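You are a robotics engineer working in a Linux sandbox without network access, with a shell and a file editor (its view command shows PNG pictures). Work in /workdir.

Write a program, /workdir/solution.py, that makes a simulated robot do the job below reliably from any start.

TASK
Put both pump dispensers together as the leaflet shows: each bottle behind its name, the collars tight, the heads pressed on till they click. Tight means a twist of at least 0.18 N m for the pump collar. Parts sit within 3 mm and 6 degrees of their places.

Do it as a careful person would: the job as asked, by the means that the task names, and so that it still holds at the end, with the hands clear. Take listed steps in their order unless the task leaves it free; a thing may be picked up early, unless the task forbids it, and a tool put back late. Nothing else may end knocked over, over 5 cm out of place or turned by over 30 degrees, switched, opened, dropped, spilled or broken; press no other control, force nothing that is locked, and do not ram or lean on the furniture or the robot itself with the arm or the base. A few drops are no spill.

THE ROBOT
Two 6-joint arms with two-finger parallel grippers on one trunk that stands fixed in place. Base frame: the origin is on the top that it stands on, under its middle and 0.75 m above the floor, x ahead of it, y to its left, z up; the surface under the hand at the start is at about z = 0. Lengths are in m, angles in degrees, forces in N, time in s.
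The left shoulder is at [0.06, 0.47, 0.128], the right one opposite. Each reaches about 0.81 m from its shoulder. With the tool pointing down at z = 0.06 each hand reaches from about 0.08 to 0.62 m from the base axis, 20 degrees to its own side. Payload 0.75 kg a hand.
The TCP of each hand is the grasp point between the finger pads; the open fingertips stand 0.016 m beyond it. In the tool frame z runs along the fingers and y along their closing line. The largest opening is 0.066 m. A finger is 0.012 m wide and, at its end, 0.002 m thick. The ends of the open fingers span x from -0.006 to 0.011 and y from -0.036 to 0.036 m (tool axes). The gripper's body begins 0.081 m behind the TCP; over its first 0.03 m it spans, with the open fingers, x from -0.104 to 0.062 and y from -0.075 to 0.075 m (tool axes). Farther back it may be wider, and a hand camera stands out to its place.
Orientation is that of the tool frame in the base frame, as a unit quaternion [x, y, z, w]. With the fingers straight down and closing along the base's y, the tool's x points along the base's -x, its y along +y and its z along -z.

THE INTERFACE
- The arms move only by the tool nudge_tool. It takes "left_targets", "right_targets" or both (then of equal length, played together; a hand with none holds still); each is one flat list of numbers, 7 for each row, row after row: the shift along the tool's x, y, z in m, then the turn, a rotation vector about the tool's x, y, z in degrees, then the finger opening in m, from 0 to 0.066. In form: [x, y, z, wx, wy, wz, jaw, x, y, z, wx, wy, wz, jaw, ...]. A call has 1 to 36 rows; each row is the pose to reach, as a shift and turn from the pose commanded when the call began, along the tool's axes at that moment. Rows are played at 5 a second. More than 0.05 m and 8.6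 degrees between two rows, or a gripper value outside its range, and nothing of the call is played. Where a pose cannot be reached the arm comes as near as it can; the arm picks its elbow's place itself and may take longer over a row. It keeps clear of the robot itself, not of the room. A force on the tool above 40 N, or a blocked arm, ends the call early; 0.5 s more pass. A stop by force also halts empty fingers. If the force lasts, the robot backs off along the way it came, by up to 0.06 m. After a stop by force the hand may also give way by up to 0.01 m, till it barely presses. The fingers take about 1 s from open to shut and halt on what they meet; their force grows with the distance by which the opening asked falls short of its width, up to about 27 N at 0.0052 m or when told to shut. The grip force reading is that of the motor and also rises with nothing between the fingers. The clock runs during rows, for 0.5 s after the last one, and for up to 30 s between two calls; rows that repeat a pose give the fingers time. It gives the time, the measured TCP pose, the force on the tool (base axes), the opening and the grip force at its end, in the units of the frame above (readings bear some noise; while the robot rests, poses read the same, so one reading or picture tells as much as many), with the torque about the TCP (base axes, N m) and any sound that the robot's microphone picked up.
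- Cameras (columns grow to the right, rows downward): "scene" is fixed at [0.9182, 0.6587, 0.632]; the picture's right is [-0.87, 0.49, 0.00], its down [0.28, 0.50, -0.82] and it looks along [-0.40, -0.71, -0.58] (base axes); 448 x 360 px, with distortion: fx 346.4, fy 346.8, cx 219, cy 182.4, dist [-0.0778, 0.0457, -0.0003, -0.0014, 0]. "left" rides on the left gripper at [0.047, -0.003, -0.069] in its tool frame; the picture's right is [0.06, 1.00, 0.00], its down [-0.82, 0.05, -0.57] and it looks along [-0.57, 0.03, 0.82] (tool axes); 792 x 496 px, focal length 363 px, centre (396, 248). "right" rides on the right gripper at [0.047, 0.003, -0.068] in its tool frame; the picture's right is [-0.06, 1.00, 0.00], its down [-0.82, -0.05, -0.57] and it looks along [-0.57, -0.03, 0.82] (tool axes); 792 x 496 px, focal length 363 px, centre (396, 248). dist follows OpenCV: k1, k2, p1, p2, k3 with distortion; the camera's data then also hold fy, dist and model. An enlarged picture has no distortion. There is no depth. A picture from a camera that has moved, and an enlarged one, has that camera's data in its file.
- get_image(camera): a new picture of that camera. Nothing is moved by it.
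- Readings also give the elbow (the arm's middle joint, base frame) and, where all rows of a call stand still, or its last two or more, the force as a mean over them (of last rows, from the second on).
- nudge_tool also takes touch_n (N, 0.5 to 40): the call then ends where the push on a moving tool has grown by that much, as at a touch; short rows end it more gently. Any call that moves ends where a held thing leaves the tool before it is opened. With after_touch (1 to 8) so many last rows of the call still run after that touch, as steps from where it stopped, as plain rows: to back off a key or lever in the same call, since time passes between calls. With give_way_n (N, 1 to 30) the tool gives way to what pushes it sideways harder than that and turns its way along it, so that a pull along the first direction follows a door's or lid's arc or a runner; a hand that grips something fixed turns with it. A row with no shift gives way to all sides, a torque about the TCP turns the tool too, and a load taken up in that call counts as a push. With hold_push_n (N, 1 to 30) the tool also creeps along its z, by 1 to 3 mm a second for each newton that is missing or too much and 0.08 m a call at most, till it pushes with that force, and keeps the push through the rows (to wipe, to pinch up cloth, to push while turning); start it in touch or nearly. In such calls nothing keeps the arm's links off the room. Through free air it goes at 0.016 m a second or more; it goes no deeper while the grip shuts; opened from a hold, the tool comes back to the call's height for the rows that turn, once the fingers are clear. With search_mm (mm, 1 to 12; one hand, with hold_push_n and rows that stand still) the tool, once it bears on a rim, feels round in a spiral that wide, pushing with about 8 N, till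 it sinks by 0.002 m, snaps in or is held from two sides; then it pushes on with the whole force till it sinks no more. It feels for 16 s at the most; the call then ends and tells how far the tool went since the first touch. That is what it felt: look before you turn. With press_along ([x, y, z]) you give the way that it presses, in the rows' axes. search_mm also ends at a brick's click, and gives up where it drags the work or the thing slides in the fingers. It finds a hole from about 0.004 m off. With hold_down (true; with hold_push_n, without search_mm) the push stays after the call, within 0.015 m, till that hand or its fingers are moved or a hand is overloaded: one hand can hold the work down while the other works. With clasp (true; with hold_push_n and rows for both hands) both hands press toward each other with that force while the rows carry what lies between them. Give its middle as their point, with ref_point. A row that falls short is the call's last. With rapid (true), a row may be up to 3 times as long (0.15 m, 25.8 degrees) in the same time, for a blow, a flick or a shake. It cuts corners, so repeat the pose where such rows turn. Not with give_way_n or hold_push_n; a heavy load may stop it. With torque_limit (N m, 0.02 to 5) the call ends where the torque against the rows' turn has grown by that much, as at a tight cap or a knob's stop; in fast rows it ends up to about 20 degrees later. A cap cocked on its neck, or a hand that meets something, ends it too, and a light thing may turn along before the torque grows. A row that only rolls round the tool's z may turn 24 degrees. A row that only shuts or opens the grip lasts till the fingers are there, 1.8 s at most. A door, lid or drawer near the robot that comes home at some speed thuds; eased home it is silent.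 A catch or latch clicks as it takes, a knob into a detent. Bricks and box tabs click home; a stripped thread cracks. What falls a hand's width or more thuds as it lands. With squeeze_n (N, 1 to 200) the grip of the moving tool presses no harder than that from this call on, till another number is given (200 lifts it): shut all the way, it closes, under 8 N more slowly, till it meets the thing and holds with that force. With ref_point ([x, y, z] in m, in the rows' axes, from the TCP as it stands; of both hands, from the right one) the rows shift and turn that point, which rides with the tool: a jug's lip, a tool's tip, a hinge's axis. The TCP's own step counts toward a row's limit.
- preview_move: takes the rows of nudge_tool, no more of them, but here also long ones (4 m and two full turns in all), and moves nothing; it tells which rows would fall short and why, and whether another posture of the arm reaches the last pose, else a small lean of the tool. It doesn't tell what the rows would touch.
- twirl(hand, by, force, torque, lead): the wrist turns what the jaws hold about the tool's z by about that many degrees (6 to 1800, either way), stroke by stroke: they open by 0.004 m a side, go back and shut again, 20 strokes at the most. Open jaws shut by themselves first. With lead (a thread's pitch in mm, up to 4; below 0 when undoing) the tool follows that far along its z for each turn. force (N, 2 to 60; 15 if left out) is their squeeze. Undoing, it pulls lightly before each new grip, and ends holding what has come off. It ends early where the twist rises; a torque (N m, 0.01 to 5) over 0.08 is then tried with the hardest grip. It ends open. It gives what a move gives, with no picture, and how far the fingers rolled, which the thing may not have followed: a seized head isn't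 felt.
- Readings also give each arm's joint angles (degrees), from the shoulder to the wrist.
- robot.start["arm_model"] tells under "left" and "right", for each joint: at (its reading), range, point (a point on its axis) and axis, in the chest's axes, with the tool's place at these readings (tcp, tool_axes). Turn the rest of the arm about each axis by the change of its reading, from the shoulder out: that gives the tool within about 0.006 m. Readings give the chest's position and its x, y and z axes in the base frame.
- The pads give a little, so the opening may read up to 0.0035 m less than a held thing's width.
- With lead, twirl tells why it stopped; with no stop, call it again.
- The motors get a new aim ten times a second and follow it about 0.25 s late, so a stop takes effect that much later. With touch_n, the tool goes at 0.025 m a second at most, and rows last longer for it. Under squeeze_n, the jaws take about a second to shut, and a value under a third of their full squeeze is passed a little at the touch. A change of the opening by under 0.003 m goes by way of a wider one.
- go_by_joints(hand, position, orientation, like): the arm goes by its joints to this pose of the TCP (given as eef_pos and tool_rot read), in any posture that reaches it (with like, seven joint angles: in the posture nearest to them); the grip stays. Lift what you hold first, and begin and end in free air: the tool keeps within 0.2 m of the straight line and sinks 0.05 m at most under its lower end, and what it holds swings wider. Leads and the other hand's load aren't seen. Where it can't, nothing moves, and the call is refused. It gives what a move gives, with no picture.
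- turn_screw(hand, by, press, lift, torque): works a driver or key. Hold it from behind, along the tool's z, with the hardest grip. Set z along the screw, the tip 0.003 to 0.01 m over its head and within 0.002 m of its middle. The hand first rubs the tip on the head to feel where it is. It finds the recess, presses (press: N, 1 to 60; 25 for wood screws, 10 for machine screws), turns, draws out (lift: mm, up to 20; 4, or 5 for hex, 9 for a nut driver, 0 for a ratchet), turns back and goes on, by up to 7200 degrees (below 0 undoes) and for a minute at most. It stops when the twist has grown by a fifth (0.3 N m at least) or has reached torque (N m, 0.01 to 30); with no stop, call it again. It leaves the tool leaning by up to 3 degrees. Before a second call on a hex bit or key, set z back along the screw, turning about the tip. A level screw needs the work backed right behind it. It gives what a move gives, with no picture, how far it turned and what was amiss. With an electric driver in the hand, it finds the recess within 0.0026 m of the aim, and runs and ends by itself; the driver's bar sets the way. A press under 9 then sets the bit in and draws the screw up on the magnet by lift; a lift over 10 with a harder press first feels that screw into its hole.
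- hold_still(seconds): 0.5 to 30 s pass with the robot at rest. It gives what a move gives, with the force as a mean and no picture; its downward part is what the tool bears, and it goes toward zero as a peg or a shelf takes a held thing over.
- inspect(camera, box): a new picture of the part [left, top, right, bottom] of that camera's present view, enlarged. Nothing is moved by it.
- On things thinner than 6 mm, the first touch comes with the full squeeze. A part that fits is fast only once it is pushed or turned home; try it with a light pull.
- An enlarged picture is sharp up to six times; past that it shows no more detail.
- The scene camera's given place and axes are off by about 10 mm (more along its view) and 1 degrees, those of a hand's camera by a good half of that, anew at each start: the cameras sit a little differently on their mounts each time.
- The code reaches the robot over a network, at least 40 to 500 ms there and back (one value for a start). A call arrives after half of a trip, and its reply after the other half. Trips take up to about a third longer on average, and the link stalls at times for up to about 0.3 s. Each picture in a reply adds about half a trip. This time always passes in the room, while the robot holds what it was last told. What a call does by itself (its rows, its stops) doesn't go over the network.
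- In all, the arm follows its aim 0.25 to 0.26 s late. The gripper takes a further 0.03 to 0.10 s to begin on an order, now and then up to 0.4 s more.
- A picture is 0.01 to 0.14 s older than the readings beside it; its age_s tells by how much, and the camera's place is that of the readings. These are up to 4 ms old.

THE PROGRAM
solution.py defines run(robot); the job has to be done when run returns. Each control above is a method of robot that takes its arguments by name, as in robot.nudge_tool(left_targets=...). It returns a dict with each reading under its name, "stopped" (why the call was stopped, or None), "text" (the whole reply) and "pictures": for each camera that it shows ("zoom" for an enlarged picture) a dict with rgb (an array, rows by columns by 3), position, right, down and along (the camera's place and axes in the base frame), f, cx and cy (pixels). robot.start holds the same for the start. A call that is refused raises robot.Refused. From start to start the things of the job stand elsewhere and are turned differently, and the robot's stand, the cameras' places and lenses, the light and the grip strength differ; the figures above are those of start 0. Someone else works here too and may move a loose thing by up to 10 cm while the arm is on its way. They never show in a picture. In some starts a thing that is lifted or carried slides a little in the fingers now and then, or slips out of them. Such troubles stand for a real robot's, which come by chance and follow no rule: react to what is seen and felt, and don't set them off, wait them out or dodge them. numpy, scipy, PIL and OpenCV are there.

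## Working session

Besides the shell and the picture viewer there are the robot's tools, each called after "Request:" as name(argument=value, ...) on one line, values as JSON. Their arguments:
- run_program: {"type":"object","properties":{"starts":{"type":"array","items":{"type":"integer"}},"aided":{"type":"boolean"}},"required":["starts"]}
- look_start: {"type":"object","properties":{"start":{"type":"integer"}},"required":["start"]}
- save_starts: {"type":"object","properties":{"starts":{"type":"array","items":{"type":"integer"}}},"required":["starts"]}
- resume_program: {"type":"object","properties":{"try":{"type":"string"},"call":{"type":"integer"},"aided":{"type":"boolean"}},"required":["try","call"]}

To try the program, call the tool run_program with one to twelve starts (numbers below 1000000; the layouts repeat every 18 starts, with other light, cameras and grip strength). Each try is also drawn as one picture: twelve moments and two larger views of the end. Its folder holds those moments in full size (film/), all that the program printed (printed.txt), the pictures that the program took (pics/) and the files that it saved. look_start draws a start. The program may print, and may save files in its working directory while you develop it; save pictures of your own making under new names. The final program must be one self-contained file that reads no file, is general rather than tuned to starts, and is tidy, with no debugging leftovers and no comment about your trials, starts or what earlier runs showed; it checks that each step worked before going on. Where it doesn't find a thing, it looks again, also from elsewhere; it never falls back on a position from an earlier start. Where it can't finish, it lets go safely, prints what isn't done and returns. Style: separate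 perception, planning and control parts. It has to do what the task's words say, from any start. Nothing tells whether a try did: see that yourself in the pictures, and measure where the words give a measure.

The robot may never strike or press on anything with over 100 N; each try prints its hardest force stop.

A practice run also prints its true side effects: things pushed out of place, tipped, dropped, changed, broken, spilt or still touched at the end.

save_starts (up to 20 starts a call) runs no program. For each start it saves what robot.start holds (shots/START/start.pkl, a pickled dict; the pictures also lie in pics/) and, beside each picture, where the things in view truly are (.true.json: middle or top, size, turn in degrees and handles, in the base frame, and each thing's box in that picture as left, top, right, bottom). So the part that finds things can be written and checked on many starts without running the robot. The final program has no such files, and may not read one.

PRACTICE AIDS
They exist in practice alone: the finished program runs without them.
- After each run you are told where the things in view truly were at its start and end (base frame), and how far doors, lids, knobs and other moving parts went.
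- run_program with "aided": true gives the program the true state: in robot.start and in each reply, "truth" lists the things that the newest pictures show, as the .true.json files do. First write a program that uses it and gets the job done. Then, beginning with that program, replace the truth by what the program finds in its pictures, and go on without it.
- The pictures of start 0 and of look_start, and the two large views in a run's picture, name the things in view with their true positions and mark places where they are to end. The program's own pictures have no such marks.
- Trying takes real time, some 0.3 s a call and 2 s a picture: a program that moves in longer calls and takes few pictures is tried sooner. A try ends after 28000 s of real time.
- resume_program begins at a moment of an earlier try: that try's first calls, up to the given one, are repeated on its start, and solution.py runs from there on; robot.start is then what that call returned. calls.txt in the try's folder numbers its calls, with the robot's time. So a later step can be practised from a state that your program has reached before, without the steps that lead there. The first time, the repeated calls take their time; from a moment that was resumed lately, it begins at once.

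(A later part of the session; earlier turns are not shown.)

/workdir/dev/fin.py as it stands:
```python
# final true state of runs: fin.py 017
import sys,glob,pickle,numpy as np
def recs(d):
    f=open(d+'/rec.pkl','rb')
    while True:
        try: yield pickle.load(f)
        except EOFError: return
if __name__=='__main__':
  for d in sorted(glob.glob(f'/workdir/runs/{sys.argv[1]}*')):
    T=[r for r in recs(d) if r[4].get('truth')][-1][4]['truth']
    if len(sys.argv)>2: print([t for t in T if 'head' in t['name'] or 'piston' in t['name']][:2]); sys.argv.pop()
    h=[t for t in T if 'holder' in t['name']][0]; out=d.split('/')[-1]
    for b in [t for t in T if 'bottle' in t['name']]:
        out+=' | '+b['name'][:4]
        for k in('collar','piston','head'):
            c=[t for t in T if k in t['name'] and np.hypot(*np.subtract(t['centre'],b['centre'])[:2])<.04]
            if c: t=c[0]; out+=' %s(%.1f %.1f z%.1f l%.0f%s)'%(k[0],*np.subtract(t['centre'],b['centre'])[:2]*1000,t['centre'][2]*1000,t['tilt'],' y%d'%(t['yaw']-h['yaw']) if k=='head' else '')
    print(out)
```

```bash
cd /workdir/dev; cat src/i_skills.py src/j_job.py
```

```text
# --------------------------------------------------------------------------
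# Control: what one hand does with its tray and its dispenser
# --------------------------------------------------------------------------

SLOW, GENTLE, FIRM = 4, 14, 200
TIGHT = 0.25
ROUGHLY = {"across": 1.1, "rise": 2.5, "angle": 2, "tries": 4}
LEVER_LEAN = 13


class Hand:
    """An arm with its camera, and the steps that it can take."""

    def __init__(self, robot, side, assembly):
        self.side, self.inward, self.assembly = side, -SIDES[side], assembly
        self.arm = Arm(robot, side)
        self.camera = HandCamera(robot, self.arm)
        self.bench = Bench(self.camera, assembly)
        self.fitted = assembly.fitted[side]
        self.threaded = self.tight = self.straight = False
        self.taken_from = None
        self.settings = 0

    # ---- getting about

    def over(self, x, outward, z, heading, tilt):
        """A tool pose that is given alike for both hands: y counts outward, the heading inward."""
        return Pose((x, -self.inward * outward, z), tool_axes(self.inward * heading, tilt))

    def travel(self, goal, jaw=None):
        hanging = self.bench.load.grip if self.bench.load else 0
        self.arm.go(*plan_route(self.arm.model, self.arm.pose, goal, self.bench.bulk(), hanging), jaw=jaw, rest=2)

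    def look_at(self, point, swerve=0, distance=290):
        self.travel(plan_look(self.arm.model, self.camera.mount, point, swerve * self.inward, distance, self.bench.bulk()),
                    JAW_OPEN)

    def park(self):
        self.travel(self.over(450, 290, 260 if self.bench.load else 200, 25, 12))
        self.arm.take_command()

    def carries(self):
        return self.bench.holds() and self.bench.load not in self.fitted

    def let_go(self):
        """Frees the fingers; a part that they hold goes back to where it was taken."""
        if self.carries():
            tool = self.taken_from @ self.bench.held.inverse()
            above = tool.raised(self.bench.load.lift)
            self.travel(above)
            self.arm.settle(above, self.bench.held.p, across=1.5, rise=3, angle=2, tries=4)
            self.arm.go(tool.raised(1), speed=6)
            self.arm.settle(tool.raised(0.5), self.bench.held.p, across=1, angle=2, tries=4)
        self.release()

    def release(self):
        if self.bench.load:
            self.bench.note_release()
        self.arm.set_jaw(min(self.arm.gap + 17, JAW_OPEN))

    # ---- finding things

    def wake(self):
        self.arm.take_command()
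        self.arm.go(Pose((430, self.arm.pose.p[1], 250), tool_axes(0, 0)), self.over(450, 290, 250, 0, -10))

    def learn_mount(self):
        for x, heading in ((450, 60), (430, 90), (480, 30)):
            self.arm.go(self.over(x, 220, 200, heading, -5), jaw=12)
            shots = []
            for jaw in (12, 36, JAW_OPEN):
                self.arm.set_jaw(jaw)
                shots.append((self.camera.picture(), self.arm.gap))
            if self.camera.find_mount(shots) > 0.55:
                return
        raise Trouble(f"the {self.side} camera does not show its fingers")

    def survey_tray(self):
        """Finds the tray, and learns the arm's errors by looking at it from several places."""
        for x, outward in ((450, 290), (430, 230), (480, 350)):
            self.arm.go(self.over(x, outward, 250, 0, -10), jaw=JAW_OPEN, rest=2)
            if self.bench.see_tray(Pose((x - 10, -self.inward * (outward + 40), TRAY_TOP)), 110, range(-32, 33, 4)):
                break
        else:
            raise Trouble(f"the {self.side} tray is not to be seen")
        for ahead, heading, tilt, distance in ((130, -30, 0, 270), (170, 15, 15, 330), (110, 65, -5, 280)):
            point, axes = self.bench.tray @ (ahead, 50 * self.inward, 20), tool_axes(self.inward * heading, tilt)
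            self.arm.go(Pose(point - axes @ (self.camera.mount @ (UP * distance)), axes), rest=2)
            self.bench.see_tray(self.bench.tray, 18, (-2, 0, 2))

    def find_holder(self):
        """The holder's pose, once two looks in a row agree on it; None if they never do."""
        point, last = self.bench.holder.p if self.bench.holder else np.array([520.0, 0, 0]), None
        for swerve, elsewhere in zip((-20, 0, -30, 15, -10, 0), ((600, 0), (450, 0), (520, 90), (520, -90), (520, 0)) * 2):
            self.look_at(point, swerve, 330)
            pose = self.bench.search_holder()
            if pose and last and np.abs(pose.step_from(last)).max() < 5:
                return pose
            point, last = pose.p if pose else np.array([*elsewhere, 0.0]), pose
        return None

    def size_up_holder(self):
        self.look_at(self.bench.holder.p)
        self.bench.level_by_holder()

    def size_up_part(self, kind, swerve=0):
        """Looks at a part from where all of it shows; tells whether it is where it was last seen."""
        self.look_at(self.bench.loose[kind] @ (UP * kind.height / 2), swerve, 200)
        return self.bench.see_part(kind, 10, 12)

    def find_part(self, kind):
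        """Searches from several places, till the part shows at the same spot twice."""
        last = self.bench.loose[kind]
        self.bench.lost.add(kind)
        for swerve, shift in ((0, (0, 0)), (-50, (0, 0)), (40, (0, 0)), (0, (70, 0)), (0, (0, 70)), (0, (0, -70))):
            self.look_at(last.p * (1, 1, 0) + (*shift, 0), swerve, 280)
            if self.bench.search_part(kind, last) and self.size_up_part(kind, swerve / 2):
                return self.bench.lost.discard(kind)
            self.bench.loose[kind] = last
        raise Trouble(f"the {kind.name} is not to be seen")

    # ---- taking a part

    def reach_for(self, kind):
        """Brings the open fingers round a part; tells whether it was where it was last seen."""
        arm, bench, gap = self.arm, self.bench, min(kind.width + 26, JAW_OPEN)
        if kind is BOTTLE and not self.size_up_part(kind):
            return False
        axes = plan_grip(arm.model, kind, bench.loose[kind], bench.seat(kind), bench.bulk(kind), gap)

        def grip():
            return pinching(bench.loose[kind] @ (UP * kind.grip), axes)

        self.travel(grip().raised(35), gap)
        if not bench.see_part(kind, 12, 12 * (kind is HEAD)):
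            return False
        arm.go(grip().raised(25), grip().raised(2), speed=15)
        if not bench.see_part(kind, 3, 0):
            return False
        arm.settle(grip(), across=1.0, rise=0.9, angle=1.5)
        return True

    def take(self, kind):
        if kind in self.bench.lost or not self.reach_for(kind):
            self.find_part(kind)
            if not self.reach_for(kind):
                raise Trouble(f"the {kind.name} does not stay where it was seen")
        self.arm.set_jaw(0, squeeze_n=FIRM if kind in (BOTTLE, BARREL, COLLAR, HEAD) else GENTLE)
        if abs(self.arm.gap + 1 - kind.width) > 4:
            raise Trouble(f"the fingers missed the {kind.name}")
        self.taken_from, self.arm.heard = self.bench.loose.pop(kind), ""
        self.bench.note_grip(kind, self.taken_from)
        self.arm.go(self.arm.pose.raised(kind.lift), speed=10, rest=0)

    # ---- putting it in

    def holding_at(self, twist, height):
        """The tool's pose that has the held part at a height over its seat."""
        return self.bench.seat(self.bench.load).turned(twist).raised(height) @ self.bench.held.inverse()

    def line_up(self, kind, twist):
        """Brings the held part to the mouth of its seat; a long one hides that, so the first look is from aside."""
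        arm, bench = self.arm, self.bench
        clear = self.assembly.top(self.side) - kind.seat
        aside = np.array([-10, -75 * self.inward, -10]) * (kind.grip > 50)
        self.travel(arm.model.eased(self.holding_at(twist, clear + 22).shifted(aside)))
        bench.see_seat(20)
        arm.go(arm.model.eased(self.holding_at(twist, clear + 12)), self.holding_at(twist, clear + 4), speed=15)
        bench.see_seat(3)
        if kind is COLLAR:
            self.centre(twist, clear + 4, **ROUGHLY)
            self.lower(twist, clear - 12)
        if clear > kind.entry + 8:
            arm.go(self.holding_at(twist, kind.entry + 4), speed=12)
            bench.see_seat(3)
        self.centre(twist, kind.entry + 3)

    def centre(self, twist, height, **tolerances):
        """Settles the held part at a height over its seat, most exactly where it passes the narrows."""
        narrows = (BARREL.grip - height) * (self.bench.load is BARREL)
        self.arm.settle(self.holding_at(twist, height), self.bench.held @ (UP * narrows), **tolerances)

    def lower(self, twist, height):
        """Lowers the held part to a height over its seat, and stirs it where it catches."""
        arm, kind, foot, goal = self.arm, self.bench.load, self.bench.held.p, self.holding_at(twist, height)
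        gap = arm.gap
        arm.go(goal, speed=4)
        for radius in (1.5, 3.0):
            left = -arm.miss(goal, foot)[2]
            if left > 3.5:
                circle = [about_z(angle) @ (radius, 0, left - 3) for angle in range(0, 361, 45)]
                arm.go(*[goal.shifted(shift).turned(2 * shift[1]) for shift in circle], goal, speed=4, force=-1.5 * UP)
        if -arm.miss(goal, foot)[2] > 3.5 or abs(arm.gap - gap) > 1:
            arm.go(self.holding_at(twist, max(height, kind.entry) + 15), speed=6)
            if kind is BOTTLE:
                self.let_go()
            raise Trouble(f"the {kind.name} does not go in")

    def leaning_back(self, twist, height, lean, pivot):
        """As holding_at, with the part leaning away from the spout's side, about a point."""
        return self.holding_at(twist, height).swung(-lean * self.bench.seat(HEAD).R[:, 1], pivot)

    def fit(self, kind):
        twist = plan_fit(self.arm.model, kind, self.bench.held, self.bench.seat(kind))[0]
        self.line_up(kind, twist)
        for height in np.arange(kind.entry - 7, kind.release + 3, -11):
            self.lower(twist, height)
            self.centre(twist, height, **ROUGHLY)
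        self.lower(twist, kind.release)
        if kind is SPRING:
            self.prop_spring(twist)
        if kind is HEAD:
            self.press_on()
            self.stand_head()
        self.withdraw()

    def withdraw(self):
        self.release()
        self.arm.go(self.arm.model.eased(self.arm.pose.raised(30)), speed=15, rest=2)

    def prop_spring(self, twist):
        """Sets the spring's foot against the bore on the spout's side, so that it cannot lean that way later."""
        seat = self.bench.seat(SPRING)
        goal = self.leaning_back(twist, SPRING.release, 2, seat.p + UP * SPRING.release).shifted(1.3 * seat.R[:, 0])
        self.arm.settle(goal, self.bench.held.p, across=0.5, rise=1.5, tries=4)

    def press_on(self):
        """Brings the head, with the piston's tip in it, onto the collar's axis, and presses ever harder till it clicks."""
        arm, bench = self.arm, self.bench
        bench.see_seat(3)
        height = bench.rise(HEAD, arm.pose @ bench.held) - 0.4
        arm.settle(self.holding_at(0, height), bench.held.p, across=0.5, angle=0.8)
        for push in (7, 11, 15, 19, 24):
            try:
                arm.go(self.holding_at(0, 2), force=-push * UP, rest=3)
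            finally:
                if "snap" in arm.heard or "click" in arm.heard:
                    self.fitted.append(HEAD)
            if HEAD in self.fitted:
                return arm.go(self.holding_at(0, 0), force=-UP)
        arm.go(self.holding_at(0, HEAD.entry + 10), speed=6)
        raise Trouble("the head does not click")

    def stand_head(self, lean=0):
        """Sets the pressed-on head upright on the collar's axis, with the piston resting on its spring."""
        arm, bench = self.arm, self.bench
        bench.see_seat(3)
        arm.go(self.leaning_back(0, 0, lean, bench.seat(PISTON).p), speed=3, force=-UP, rest=2)
        bench.see_seat(3)
        height = min(bench.rise(HEAD, arm.pose @ bench.held), 1) - 0.4
        arm.settle(self.leaning_back(0, height, lean, bench.seat(PISTON).p), bench.held.p, across=0.5, angle=0.8, tries=6)

    def hover(self, kind, swerve):
        """Brings the open hand over a fitted part; with no swerve, a hand that is there stays as it is."""
        point = self.bench.seat(kind) @ (UP * (kind.release + kind.grip + 30))
        if swerve or level_length(self.arm.pose @ PINCH - point) > 20:
            self.travel(pinching(point, tool_axes(self.arm.model.heading_to(point) + swerve, 25)), JAW_OPEN)

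    def check(self, kind, limit=3.5):
        """Makes sure that a part sits on its seat, and gives its pose; if it does not, it counts as loose again."""
        for swerve in (0, -25, 25):
            self.hover(kind, swerve)
            pose = self.bench.see_fitted(kind)
            if pose and self.bench.rise(kind, pose) < limit:
                return pose
        self.reject(kind, pose)

    def reject(self, kind, pose=None):
        if not self.threaded:
            self.fitted.remove(kind)
            self.bench.loose[kind] = pose or self.bench.seat(kind)
            if not pose:
                self.bench.lost.add(kind)
        raise Trouble(f"the {kind.name} does not sit in its place")

    def turn_collar(self, rise=-np.inf):
        """Turns the collar stroke by stroke, down to a height or till two strokes in a row have met the twist."""
        arm, bench, gap = self.arm, self.bench, COLLAR.width + 15
        point = self.check(COLLAR, COLLAR.release + 4) @ (UP * COLLAR.grip)
        stroke = plan_stroke(arm.model, point, bench.bulk_around(), gap)
        arm.go(arm.model.eased(pinching(point + UP * 20, stroke[len(stroke) // 2])), jaw=gap, rest=1)
        way_back, stops = stroke[:len(stroke) // 2:3], 0
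        for _ in range(400 // len(stroke) + 4):
            arm.go(*[pinching(point, axes) for axes in way_back[::-1]], rest=2)
            pose = bench.see_fitted(COLLAR)
            if not pose:
                raise Trouble("the collar does not show between the fingers")
            point, way_back = pose @ (UP * COLLAR.grip), stroke[::3]
            arm.settle(pinching(point, stroke[0]), across=1.2, rise=2, angle=2, tries=3)
            arm.set_jaw(0, squeeze_n=20)
            self.threaded = True
            try:
                arm.go(*[pinching(point, axes) for axes in stroke[1:]], force=-2 * UP, torque_limit=TIGHT)
                stops = 0
            except Stopped as stop:
                way_back = [axes for axes in way_back if rotvec_of(axes @ arm.pose.R.T)[2] > -8]
                stops += "torque" in str(stop)
            arm.set_jaw(gap)
            self.tight = stops >= 2 and bench.rise(COLLAR, pose) < 3
            if self.tight or bench.rise(COLLAR, pose) < rise:
                return arm.go(arm.model.eased(arm.pose.raised(45)), speed=15, rest=2)
        raise Trouble("the collar does not get tight")

    def take_fitted(self, kind, height, lean):
        """Takes hold of a part on its seat, at a height over its foot."""
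        arm, bench, gap = self.arm, self.bench, kind.width + 24
        place = bench.seat(kind).raised(height)
        axes = plan_regrip(arm.model, place, bench.bulk_around(), gap, lean)
        self.travel(pinching(place.p, axes).raised(25), gap)
        pose = bench.see_fitted(kind, most_rise=2)
        if not pose:
            raise Trouble(f"the {kind.name} does not show between the fingers")
        grip = pinching(pose @ (UP * height), axes)
        arm.go(grip.raised(20), grip.raised(1), speed=15)
        arm.settle(grip, across=1.2, rise=1.5, angle=1.5, tries=3)
        arm.set_jaw(0, squeeze_n=FIRM)
        bench.note_grip(kind, pose)

    def lever_barrel(self):
        """Levers the barrel toward the spout with the piston, so that the collar's hole will prop the stem upright."""
        self.take_fitted(PISTON, PISTON.grip + 3, LEVER_LEAN)
        self.bench.see_axis(self.camera.view(), COLLAR, most_rise=6)
        for lean, lift in ((LEVER_LEAN, 2), (4, 1)):
            self.arm.go(self.leaning_back(0, lift, lean, self.bench.seat(PISTON).p + UP * 10), speed=1, rest=2)
        self.withdraw()

    def add(self, kind):
        """Takes the leaflet's step for one part, from whatever state that part is in."""
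        if kind not in self.fitted:
            if not self.bench.load:
                self.take(kind)
            self.fit(kind)
        if kind is COLLAR and not self.tight:
            self.turn_collar(rise=5)
            self.lever_barrel()
            self.turn_collar()
        if kind not in HIDDEN:
            self.check(kind)
        elif "thud" in self.arm.heard:
            self.reject(kind)

    def turn_spring(self):
        """Turns the spring to a new rest on its ball: twists the head under a push, and back with the piston lifted."""
        arm, bench = self.arm, self.bench
        bench.see_seat(3)
        twists = plan_twist(arm.model, self.holding_at(0, 0), bench.seat(HEAD).p, bench.bulk_around(), arm.gap, 50) or [0]
        for start, end, lift, push in ((0, twists[0], 3, 0), (twists[0], twists[-1], -1, 3), (twists[-1], 0, 3, 0)):
            arm.go(*[self.holding_at(twist, lift) for twist in np.linspace(start, end, 11)], speed=3, force=-push * UP)

    def straighten(self):
        """Looks whether the head stands straight, and sets it up anew if a leaning spring has tipped it."""
        self.look_at(self.bench.seat(COLLAR) @ (UP * COLLAR.height), distance=190)
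        flaw = self.bench.see_head()
        worst = max(level_length(flaw) / 2, level_length(flaw[3:]) / 3, abs(flaw[5]) / 3.5)
        self.straight = worst < 1 + 0.05 * self.settings
        if not self.straight:
            self.settings += 1
            self.take_fitted(HEAD, HEAD.grip, lean=3)
            self.turn_spring()
            self.stand_head(lean=self.settings % 2 * 1.5)
            self.withdraw()

    # ---- sliding the holder

    def grip_holder(self, handle):
        arm, bench, clear = self.arm, self.bench, handle.tool.shifted(handle.retreat)
        self.travel(bench.holder @ clear, handle.gap)
        bench.see_holder(self.camera.view(), 20)
        arm.go(bench.holder @ clear, bench.holder @ handle.tool, speed=12)
        arm.settle(bench.holder @ handle.tool, across=2, rise=2, angle=2, tries=3)
        for squeeze in (SLOW, FIRM):
            arm.set_jaw(0, squeeze_n=squeeze)
        if abs(arm.gap + 1 - handle.width) > 4:
            raise Trouble("the fingers missed the holder")

    def slide(self, handle, goal):
        arm, bench = self.arm, self.bench
        hold = bench.holder.standing(0).inverse() @ arm.pose
        arm.drag(goal @ hold)
        bench.holder = (arm.pose @ hold.inverse()).standing(0)
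        for jaw in (0, handle.gap):
            arm.set_jaw(jaw)
        arm.go(arm.pose.shifted(bench.holder.R @ handle.retreat), speed=15, rest=2)
        bench.see_holder(self.camera.view(), 30)


# --------------------------------------------------------------------------
# The job
# --------------------------------------------------------------------------

TRIES = 6


class Job:
    def __init__(self, robot):
        self.robot, self.assembly = robot, Assembly()
        self.hands = {side: Hand(robot, side, self.assembly) for side in SIDES}
        self.holder = None          # where the holder is
        self.home = None            # where it stood before it was first slid
        self.place = WORK_PLACE     # where it is wanted

    def free_hands(self):
        return [hand for hand in self.hands.values() if not hand.bench.load]

    def note_holder(self, pose):
        self.holder = pose.standing(0)
        for hand in self.hands.values():
            hand.bench.holder = self.holder

    def find_holder(self):
        for hand in self.free_hands():
            pose = hand.find_holder()
            hand.park()
            if pose:
                return self.note_holder(pose)
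        raise Trouble("the holder is not to be seen")

    def bring_holder(self):
        """Slides the holder to where it is wanted, in as many stages as the arms' reach asks for."""
        for attempt in range(TRIES):
            way = self.place.step_from(self.holder)
            if level_length(way) < 15 + attempt and abs(way[5]) < 12 + attempt / 2:
                return
            bulk = np.vstack([hand.bench.bulk(HOLDER) for hand in self.hands.values()])
            side, handle, share = plan_slide({hand.side: hand.arm.model for hand in self.free_hands()},
                                             self.assembly, self.holder, self.place, bulk)
            hand = self.hands[side]
            try:
                hand.grip_holder(handle)
                self.home = self.home or hand.bench.holder.standing(0)
                hand.slide(handle, self.holder.stepped(way * share))
                self.note_holder(hand.bench.holder)
                hand.park()
            except Trouble:
                hand.release()
                hand.park()
                self.find_holder()
        raise Trouble("the holder does not slide to its place")

    def size_up_holder(self):
        for hand in self.hands.values():
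            self.insist(hand, hand.size_up_holder)

    def read_names(self):
        """Gives each hand the pocket whose name plate has the colour of its bottle; else the leaflet's order holds."""
        right, left = (self.hands[side].bench for side in ("right", "left"))
        if right.bottle_tints and left.bottle_tints:
            wanted = unit(np.mean(right.bottle_tints, 0) - np.mean(left.bottle_tints, 0))
            far_side = name_contrast(scene_view(self.robot, self.holder.p, 150), self.holder)
            facing, contrast = max((far_side, right.names, left.names), key=lambda seen: abs(seen[1] @ wanted))
            if abs(contrast @ wanted) > 0.08:
                self.assembly.assign(facing, contrast @ wanted < 0)

    def sort_out(self, hand, trouble, afresh):
        if afresh or not hand.carries():
            hand.let_go()
        hand.park()
        if isinstance(trouble, HolderMoved):
            self.find_holder()
            self.bring_holder()

    def insist(self, hand, step, *arguments):
        """Takes a step, and after any trouble sorts things out and takes it again."""
        trouble = None
        for attempt in range(TRIES):
            try:
                if trouble:
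                    self.sort_out(hand, trouble, afresh=attempt == TRIES // 2)
                step(*arguments)
                return hand.park()
            except Trouble as newest:
                trouble = newest
        raise trouble

    def assemble(self):
        for hand in self.hands.values():
            hand.wake()
        for hand in self.hands.values():
            hand.learn_mount()
            hand.survey_tray()
        self.find_holder()
        self.bring_holder()
        self.size_up_holder()
        self.read_names()
        for kind, hand in itertools.product(KINDS, self.hands.values()):
            self.insist(hand, hand.add, kind)
        self.straighten_heads()

    def clear_hands(self):
        for hand in self.hands.values():
            if hand.bench.tray and (hand.bench.load or abs(hand.arm.pose.p[1]) < 250 or hand.arm.pose.p[2] < 170):
                hand.let_go()
                hand.park()

    def return_holder(self):
        """Slides the holder back to where it stood, stopping a little short so that the heads stay in reach."""
        if self.home:
            way = WORK_PLACE.step_from(self.home)
            self.place = self.home.shifted(unit(way[:3]) * min(level_length(way), 22)).turned(np.clip(way[5], -10, 10))
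            self.bring_holder()
            self.size_up_holder()
            self.straighten_heads()

    def straighten_heads(self):
        """Goes from head to head, till both are found straight in the same round."""
        hands = [hand for hand in self.hands.values() if HEAD in hand.fitted]
        for _ in range(2 * TRIES):
            for hand in hands:
                self.insist(hand, hand.straighten)
            if all(hand.straight for hand in hands):
                return

    def undone(self):
        steps = []
        for side, hand in self.hands.items():
            steps += [f"fitting the {side} {kind.name}" for kind in KINDS if kind not in hand.fitted]
            steps += [f"tightening the {side} collar"] * (not hand.tight)
            steps += [f"setting the {side} head straight"] * (not hand.straight)
        return steps


def run(robot):
    job = Job(robot)
    for stage in (job.assemble, job.clear_hands, job.return_holder, job.clear_hands):
        try:
            stage()
        except (Trouble, robot.Refused) as trouble:
            print(f"Gave up: {trouble}.")
    if job.undone():
        print(f"Not done: {', '.join(job.undone())}.")
```

```bash
cd /workdir/dev; python3 hd.py 028 | cut -c1-150 | awk 'NR<=400' | wc; cat hd.py; python3 fin.py 028 | cut -c1-200; cd ../runs; grep TROUBLE 028_*/log.txt | grep -v torque | cut -c1-170
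```

```text
     24     278    1734
import sys,glob,re,numpy as np
for d in sorted(glob.glob(f'/workdir/runs/{sys.argv[1]}_*')):
    o={'right':'','left':''}; pr=[]
    for l in open(d+'/log.txt'):
        m=re.search(r'see_head (\w+) \[(.*?)\] c(\S.*?|) s(\S.*?|) p(\S.*?|) h',l)
        if m:
            v=np.array(m[2].split(),float); L=lambda t:(re.findall(r'l(\d+)\)',t) or '-')[0]
            o[m[1]]+=' %.1f:s%sp%s'%(np.hypot(*v[3:5])*np.sign(v[4]),L(m[4]),L(m[5]))
        m=re.search(r'settle prop_spring (\d+).*\[(.*)\]',l)
        if m: pr.append('n%s %.1f %.1f'%(m[1],*np.array(m[2].split(),float)[:2]))
    for s,p in zip(o,pr+['']*2): print(d.split('start')[1],s[0],p,'|',o[s])
028_start101 | soap c(0.0 0.0 z119.0 l0) p(1.0 0.0 z139.0 l1) h(17.0 2.0 z163.0 l1 y1) | hand c(0.0 0.0 z119.0 l0) p(0.0 1.0 z139.0 l2) h(16.0 1.0 z163.0 l1 y-2)
028_start103 | soap c(0.0 0.0 z119.0 l0) p(0.0 -1.0 z139.0 l3) h(15.0 -1.0 z164.0 l3 y-1) | hand c(0.0 0.0 z119.0 l0) p(1.0 0.0 z139.0 l5) h(19.0 2.0 z162.0 l3 y2)
028_start106 | soap c(0.0 0.0 z119.0 l0) p(0.0 0.0 z139.0 l2) h(16.0 0.0 z163.0 l1 y-3) | hand c(0.0 0.0 z119.0 l0) p(1.0 0.0 z139.0 l1) h(17.0 1.0 z162.0 l2 y-1)
028_start107 | soap c(0.0 0.0 z119.0 l0) p(0.0 1.0 z139.0 l3) h(17.0 2.0 z163.0 l3 y-2) | hand c(0.0 0.0 z119.0 l0) p(1.0 0.0 z139.0 l3) h(18.0 1.0 z162.0 l3 y0)
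028_start90 | soap c(0.0 0.0 z119.0 l0) p(1.0 1.0 z139.0 l2) h(16.0 0.0 z163.0 l1 y-1) | hand c(0.0 0.0 z119.0 l0) p(0.0 -1.0 z139.0 l1) h(15.0 -1.0 z163.0 l1 y0)
028_start91 | soap c(0.0 0.0 z119.0 l0) p(0.0 0.0 z139.0 l1) h(16.0 4.0 z163.0 l1 y0) | hand c(0.0 0.0 z119.0 l0) p(0.0 0.0 z139.0 l1) h(16.0 4.0 z163.0 l0 y0)
028_start92 | soap c(0.0 0.0 z119.0 l0) p(0.0 0.0 z139.0 l1) h(15.0 6.0 z163.0 l0 y0) | hand c(0.0 0.0 z119.0 l0) p(0.0 -1.0 z139.0 l1) h(15.0 4.0 z163.0 l1 y0)
028_start93 | soap c(0.0 0.0 z119.0 l0) p(1.0 0.0 z139.0 l3) h(18.0 1.0 z163.0 l1 y-1) | hand c(0.0 0.0 z119.0 l0) p(0.0 -1.0 z139.0 l3) h(16.0 0.0 z162.0 l3 y2)
028_start94 | soap c(0.0 1.0 z119.0 l0) p(0.0 0.0 z139.0 l1) h(16.0 -1.0 z163.0 l0 y-2) | hand c(0.0 0.0 z119.0 l0) p(1.0 0.0 z139.0 l1) h(17.0 0.0 z163.0 l1 y0)
028_start95 | soap c(0.0 0.0 z119.0 l0) p(1.0 0.0 z139.0 l2) h(15.0 7.0 z163.0 l1 y1) | hand c(0.0 0.0 z119.0 l0) p(1.0 0.0 z139.0 l3) h(16.0 7.0 z162.0 l3 y0)
028_start98 | soap c(0.0 0.0 z119.0 l0) p(1.0 -1.0 z139.0 l1) h(17.0 -1.0 z163.0 l1 y-3) | hand c(0.0 0.0 z119.0 l0) p(1.0 0.0 z139.0 l3) h(17.0 0.0 z163.0 l1 y-3)
028_start99 | soap c(0.0 0.0 z119.0 l0) p(1.0 0.0 z139.0 l0) h(16.0 -2.0 z163.0 l1 y-1) | hand c(0.0 0.0 z119.0 l0) p(0.0 -1.0 z139.0 l1) h(16.0 -4.0 z163.0 l1 y-4)
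028_start103/log.txt:  76   143 TROUBLE a move was stopped (stopped in row 1 (right hand): the held thing left the tool; the commanded pose is now the measured one)
028_start92/log.txt:  56   106 TROUBLE the holder has moved
028_start93/log.txt: 444   661 TROUBLE the right arm does not reach that far
```

```bash
cd /workdir/dev; python3 hd.py 028 | cut -c1-150; grep -n "holder" ../runs/028_start94/log.txt | tail -12 | cut -c1-200; grep -n "holder" ../runs/028_start94/log.txt | head -12 | cut -c1-200
```

```text
101 r n1 -0.3 0.1 |  4.0:s3p3 2.8:s3p3 5.3:s3p3 0.3:s1p1 2.0:s-p1 1.2:s-p1 1.2:s-p1 1.1:s-p1 1.3:s-p1 1.3:s-p1 1.2:s-p1 1.2:s-p1 1.4:s-p1 1.4:s-p1
101 l n4 0.2 1.1 |  1.1:s2p2 1.3:s2p2 7.4:s2p9 -2.2:s0p0 6.9:s-p8 4.8:s-p8 7.1:s-p8 5.0:s-p6 6.9:s-p8 6.2:s-p8 5.8:s-p8 4.8:s-p6 6.1:s-p8 0.5:s-p2
103 r n2 -0.2 0.2 |  -2.0:s3p3 -1.1:s3p3 -2.4:s3p3 -2.9:s-p3
103 l n2 0.1 0.1 |  2.4:s3p2 7.1:s3p7 -1.3:s3p0 3.0:s-p5
106 r n2 0.2 0.0 |  -1.8:s3p3 8.8:s1p10 0.5:s2p2 0.0:s-p2
106 l n4 -0.2 -0.4 |  0.9:s3p3 4.1:s4p4 -1.3:s2p2 1.9:s-p1
107 r n4 -0.6 0.6 |  2.5:s3p3 4.3:s4p5 2.6:s3p3 2.8:s-p3
107 l n4 -0.6 0.1 |  2.2:s3p3 4.8:s1p1 -1.1:s1p1 3.1:s-p3
90 r n3 -0.3 -0.2 |  -0.2:s2p2 5.3:s2p2 -0.5:s2p2 -0.5:s2p2
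90 l n2 0.1 -0.2 |  1.0:s0p0 4.8:s3p4 -1.3:s1p1 -1.4:s1p1
91 r n4 -0.5 -0.4 |  0.4:s1p1 7.6:s3p8 -0.7:s2p2 4.9:s-p6 0.7:s-p1
91 l n2 -0.3 0.3 |  0.5:s2p2 6.4:s3p7 -1.2:s2p2 4.1:s-p6 -0.1:s-p1
92 r n4 1.2 1.1 |  1.1:s1p1 5.2:s2p3 -1.2:s1p1 3.4:s3p4 0.2:s1p1
92 l n1 -0.2 0.4 |  0.4:s3p3 7.3:s3p8 -0.8:s0p0 0.9:s1p1 -0.9:s1p1
93 r n4 -0.4 -1.9 |  0.6:s2p2 5.0:s2p3 -1.2:s1p1 3.4:s3p4 1.2:s2p3
93 l n2 0.4 -0.2 |  2.3:s3p3 2.9:s3p3 3.0:s3p3 2.1:s2p3 2.1:s2p3
94 r n2 0.3 0.2 |  -0.3:s2p2 8.5:s3p8 -0.6:s1p1 0.3:s1p1
94 l n4 0.3 -0.0 |  -1.6:s0p0 9.0:s2p7 -0.8:s1p1 1.1:s1p1
95 r n4 -0.1 -0.6 |  7.7:s4p9 7.4:s3p8 0.5:s1p1 8.5:s2p9 -0.4:s1p1 0.6:s-p2
95 l n3 0.1 0.1 |  -1.7:s3p3 -1.6:s3p3 -1.8:s3p3 4.2:s2p2 -0.5:s1p1 2.9:s-p3
98 r n4 0.3 0.5 |  1.0:s2p2 6.6:s3p6 0.8:s0p1 1.0:s3p1
98 l n4 -0.5 -0.1 |  1.1:s3p3 7.6:s2p8 -1.0:s1p1 0.9:s3p3
99 r n4 0.3 0.6 |  0.5:s1p1 0.6:s1p1 0.5:s1p1 0.9:s1p1 0.7:s1p1 4.4:s2p2 -0.2:s0p0 -0.4:s0p0
99 l n3 -0.3 -0.1 |  -3.8:s3p3 -3.8:s3p3 -4.3:s3p3 -3.8:s3p3 -0.3:s1p1 6.7:s2p9 -1.1:s1p1 -1.1:s1p1
606: 886  1710 locate see_holder holder (440.0 -9.8 1.5 y-1.2 l0.3) sc 0.72 n 820 TRUE(448 -11 z0..38 y0 l0) 1.0s
612: 890  1721 locate see_holder holder (457.6 -11.5 1.4 y-0.6 l0.4) sc 0.56 n 431 TRUE(448 -11 z0..38 y0 l0) 1.0s
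613: 892  1727 settle grip_holder 1  [ 0.69 -0.63  0.88  0.1   0.1   0.14]
614: 895  1732 grip_holder c(447 -57 z105..133 y-158 l0) s(446 -58 z92..117 y-166 l1) p(447 -58 z117..161 y-133 l1) h(462 -58 z152..174 y-1 l1) | c(448 35 z105..133 y-220 l0) s(446 -58 z92..117 y-166 
617: 900  1740 locate see_holder holder (499.7 24.0 1.1 y0.2 l0.9) sc 0.56 n 432 TRUE(491 25 z0..38 y0 l0) 1.0s
618: 904  1751 locate see_holder holder (500.0 23.4 -1.2 y-0.3 l0.7) sc 0.67 n 886 TRUE(491 25 z0..38 y0 l0) 1.0s
619: 904  1751 locate name_contrast holder (499.9 22.8 -0.5 y-0.6 l0.1) sc 0.45 n 363 TRUE(491 25 z0..38 y0 l0) 
621: 908  1761 locate see_holder holder (482.7 25.8 1.0 y-0.5 l0.3) sc 0.72 n 875 TRUE(491 25 z0..38 y0 l0) 1.0s
622: 908  1761 locate name_contrast holder (482.8 25.8 1.2 y-0.7 l0.3) sc 0.54 n 365 TRUE(491 25 z0..38 y0 l0) 
624: 912  1770 locate see_holder holder (499.6 24.0 -0.3 y0.2 l0.4) sc 0.66 n 827 TRUE(491 25 z0..38 y0 l0) 1.0s
628: 916  1780 locate see_holder holder (483.4 26.1 0.5 y-0.7 l0.2) sc 0.71 n 850 TRUE(491 25 z0..38 y0 l0) 0.7s
633: 919  1785 return_holder END [] 8.8s
11:  37    67 search_holder (541.0 34.9 0.0 y-3.2 l0.0)TRUE(532 38 z0..38 y-2 l0) 4.1s
12:  39    74 search_holder (541.3 35.5 0.0 y-3.1 l0.0)TRUE(532 38 z0..38 y-2 l0) 4.5s
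14:  43    89 locate see_holder holder (523.2 37.4 -0.2 y-3.5 l0.1) sc 0.84 n 385 TRUE(532 38 z0..38 y-2 l0) 
15:  45    94 settle grip_holder 1  [ 1.72  0.99  0.32 -0.05 -0.27  0.19]
18:  56   113 locate see_holder holder (438.9 -11.1 0.9 y-1.3 l0.2) sc 0.83 n 379 TRUE(448 -11 z0..38 y0 l0) 
19:  60   123 locate see_holder holder (457.3 -14.0 0.2 y-1.0 l0.2) sc 0.84 n 485 TRUE(448 -11 z0..38 y0 l0) 
20:  60   123 locate name_contrast holder (457.3 -14.0 0.3 y-1.0 l0.2) sc 0.84 n 366 TRUE(448 -11 z0..38 y0 l0) 
22:  64   131 locate see_holder holder (439.3 -10.2 2.5 y-1.2 l0.3) sc 0.79 n 486 TRUE(448 -11 z0..38 y0 l0) 
23:  64   131 locate name_contrast holder (439.3 -10.2 2.6 y-1.2 l0.3) sc 0.80 n 365 TRUE(448 -11 z0..38 y0 l0) 
25:  67   137 locate name_contrast holder (456.1 11.1 -1.2 y-0.5 l1.1) sc 0.72 n 388 TRUE(448 -11 z0..38 y0 l0) 
34:  77   154 locate see_holder holder (458.5 -12.1 0.1 y-1.1 l0.0) sc 0.89 n 346 TRUE(448 -11 z0..38 y0 l0) 
36:  79   158 locate see_holder holder (457.8 -11.7 -0.1 y-1.0 l0.1) sc 0.89 n 133 TRUE(448 -11 z0..38 y0 l0) 
```

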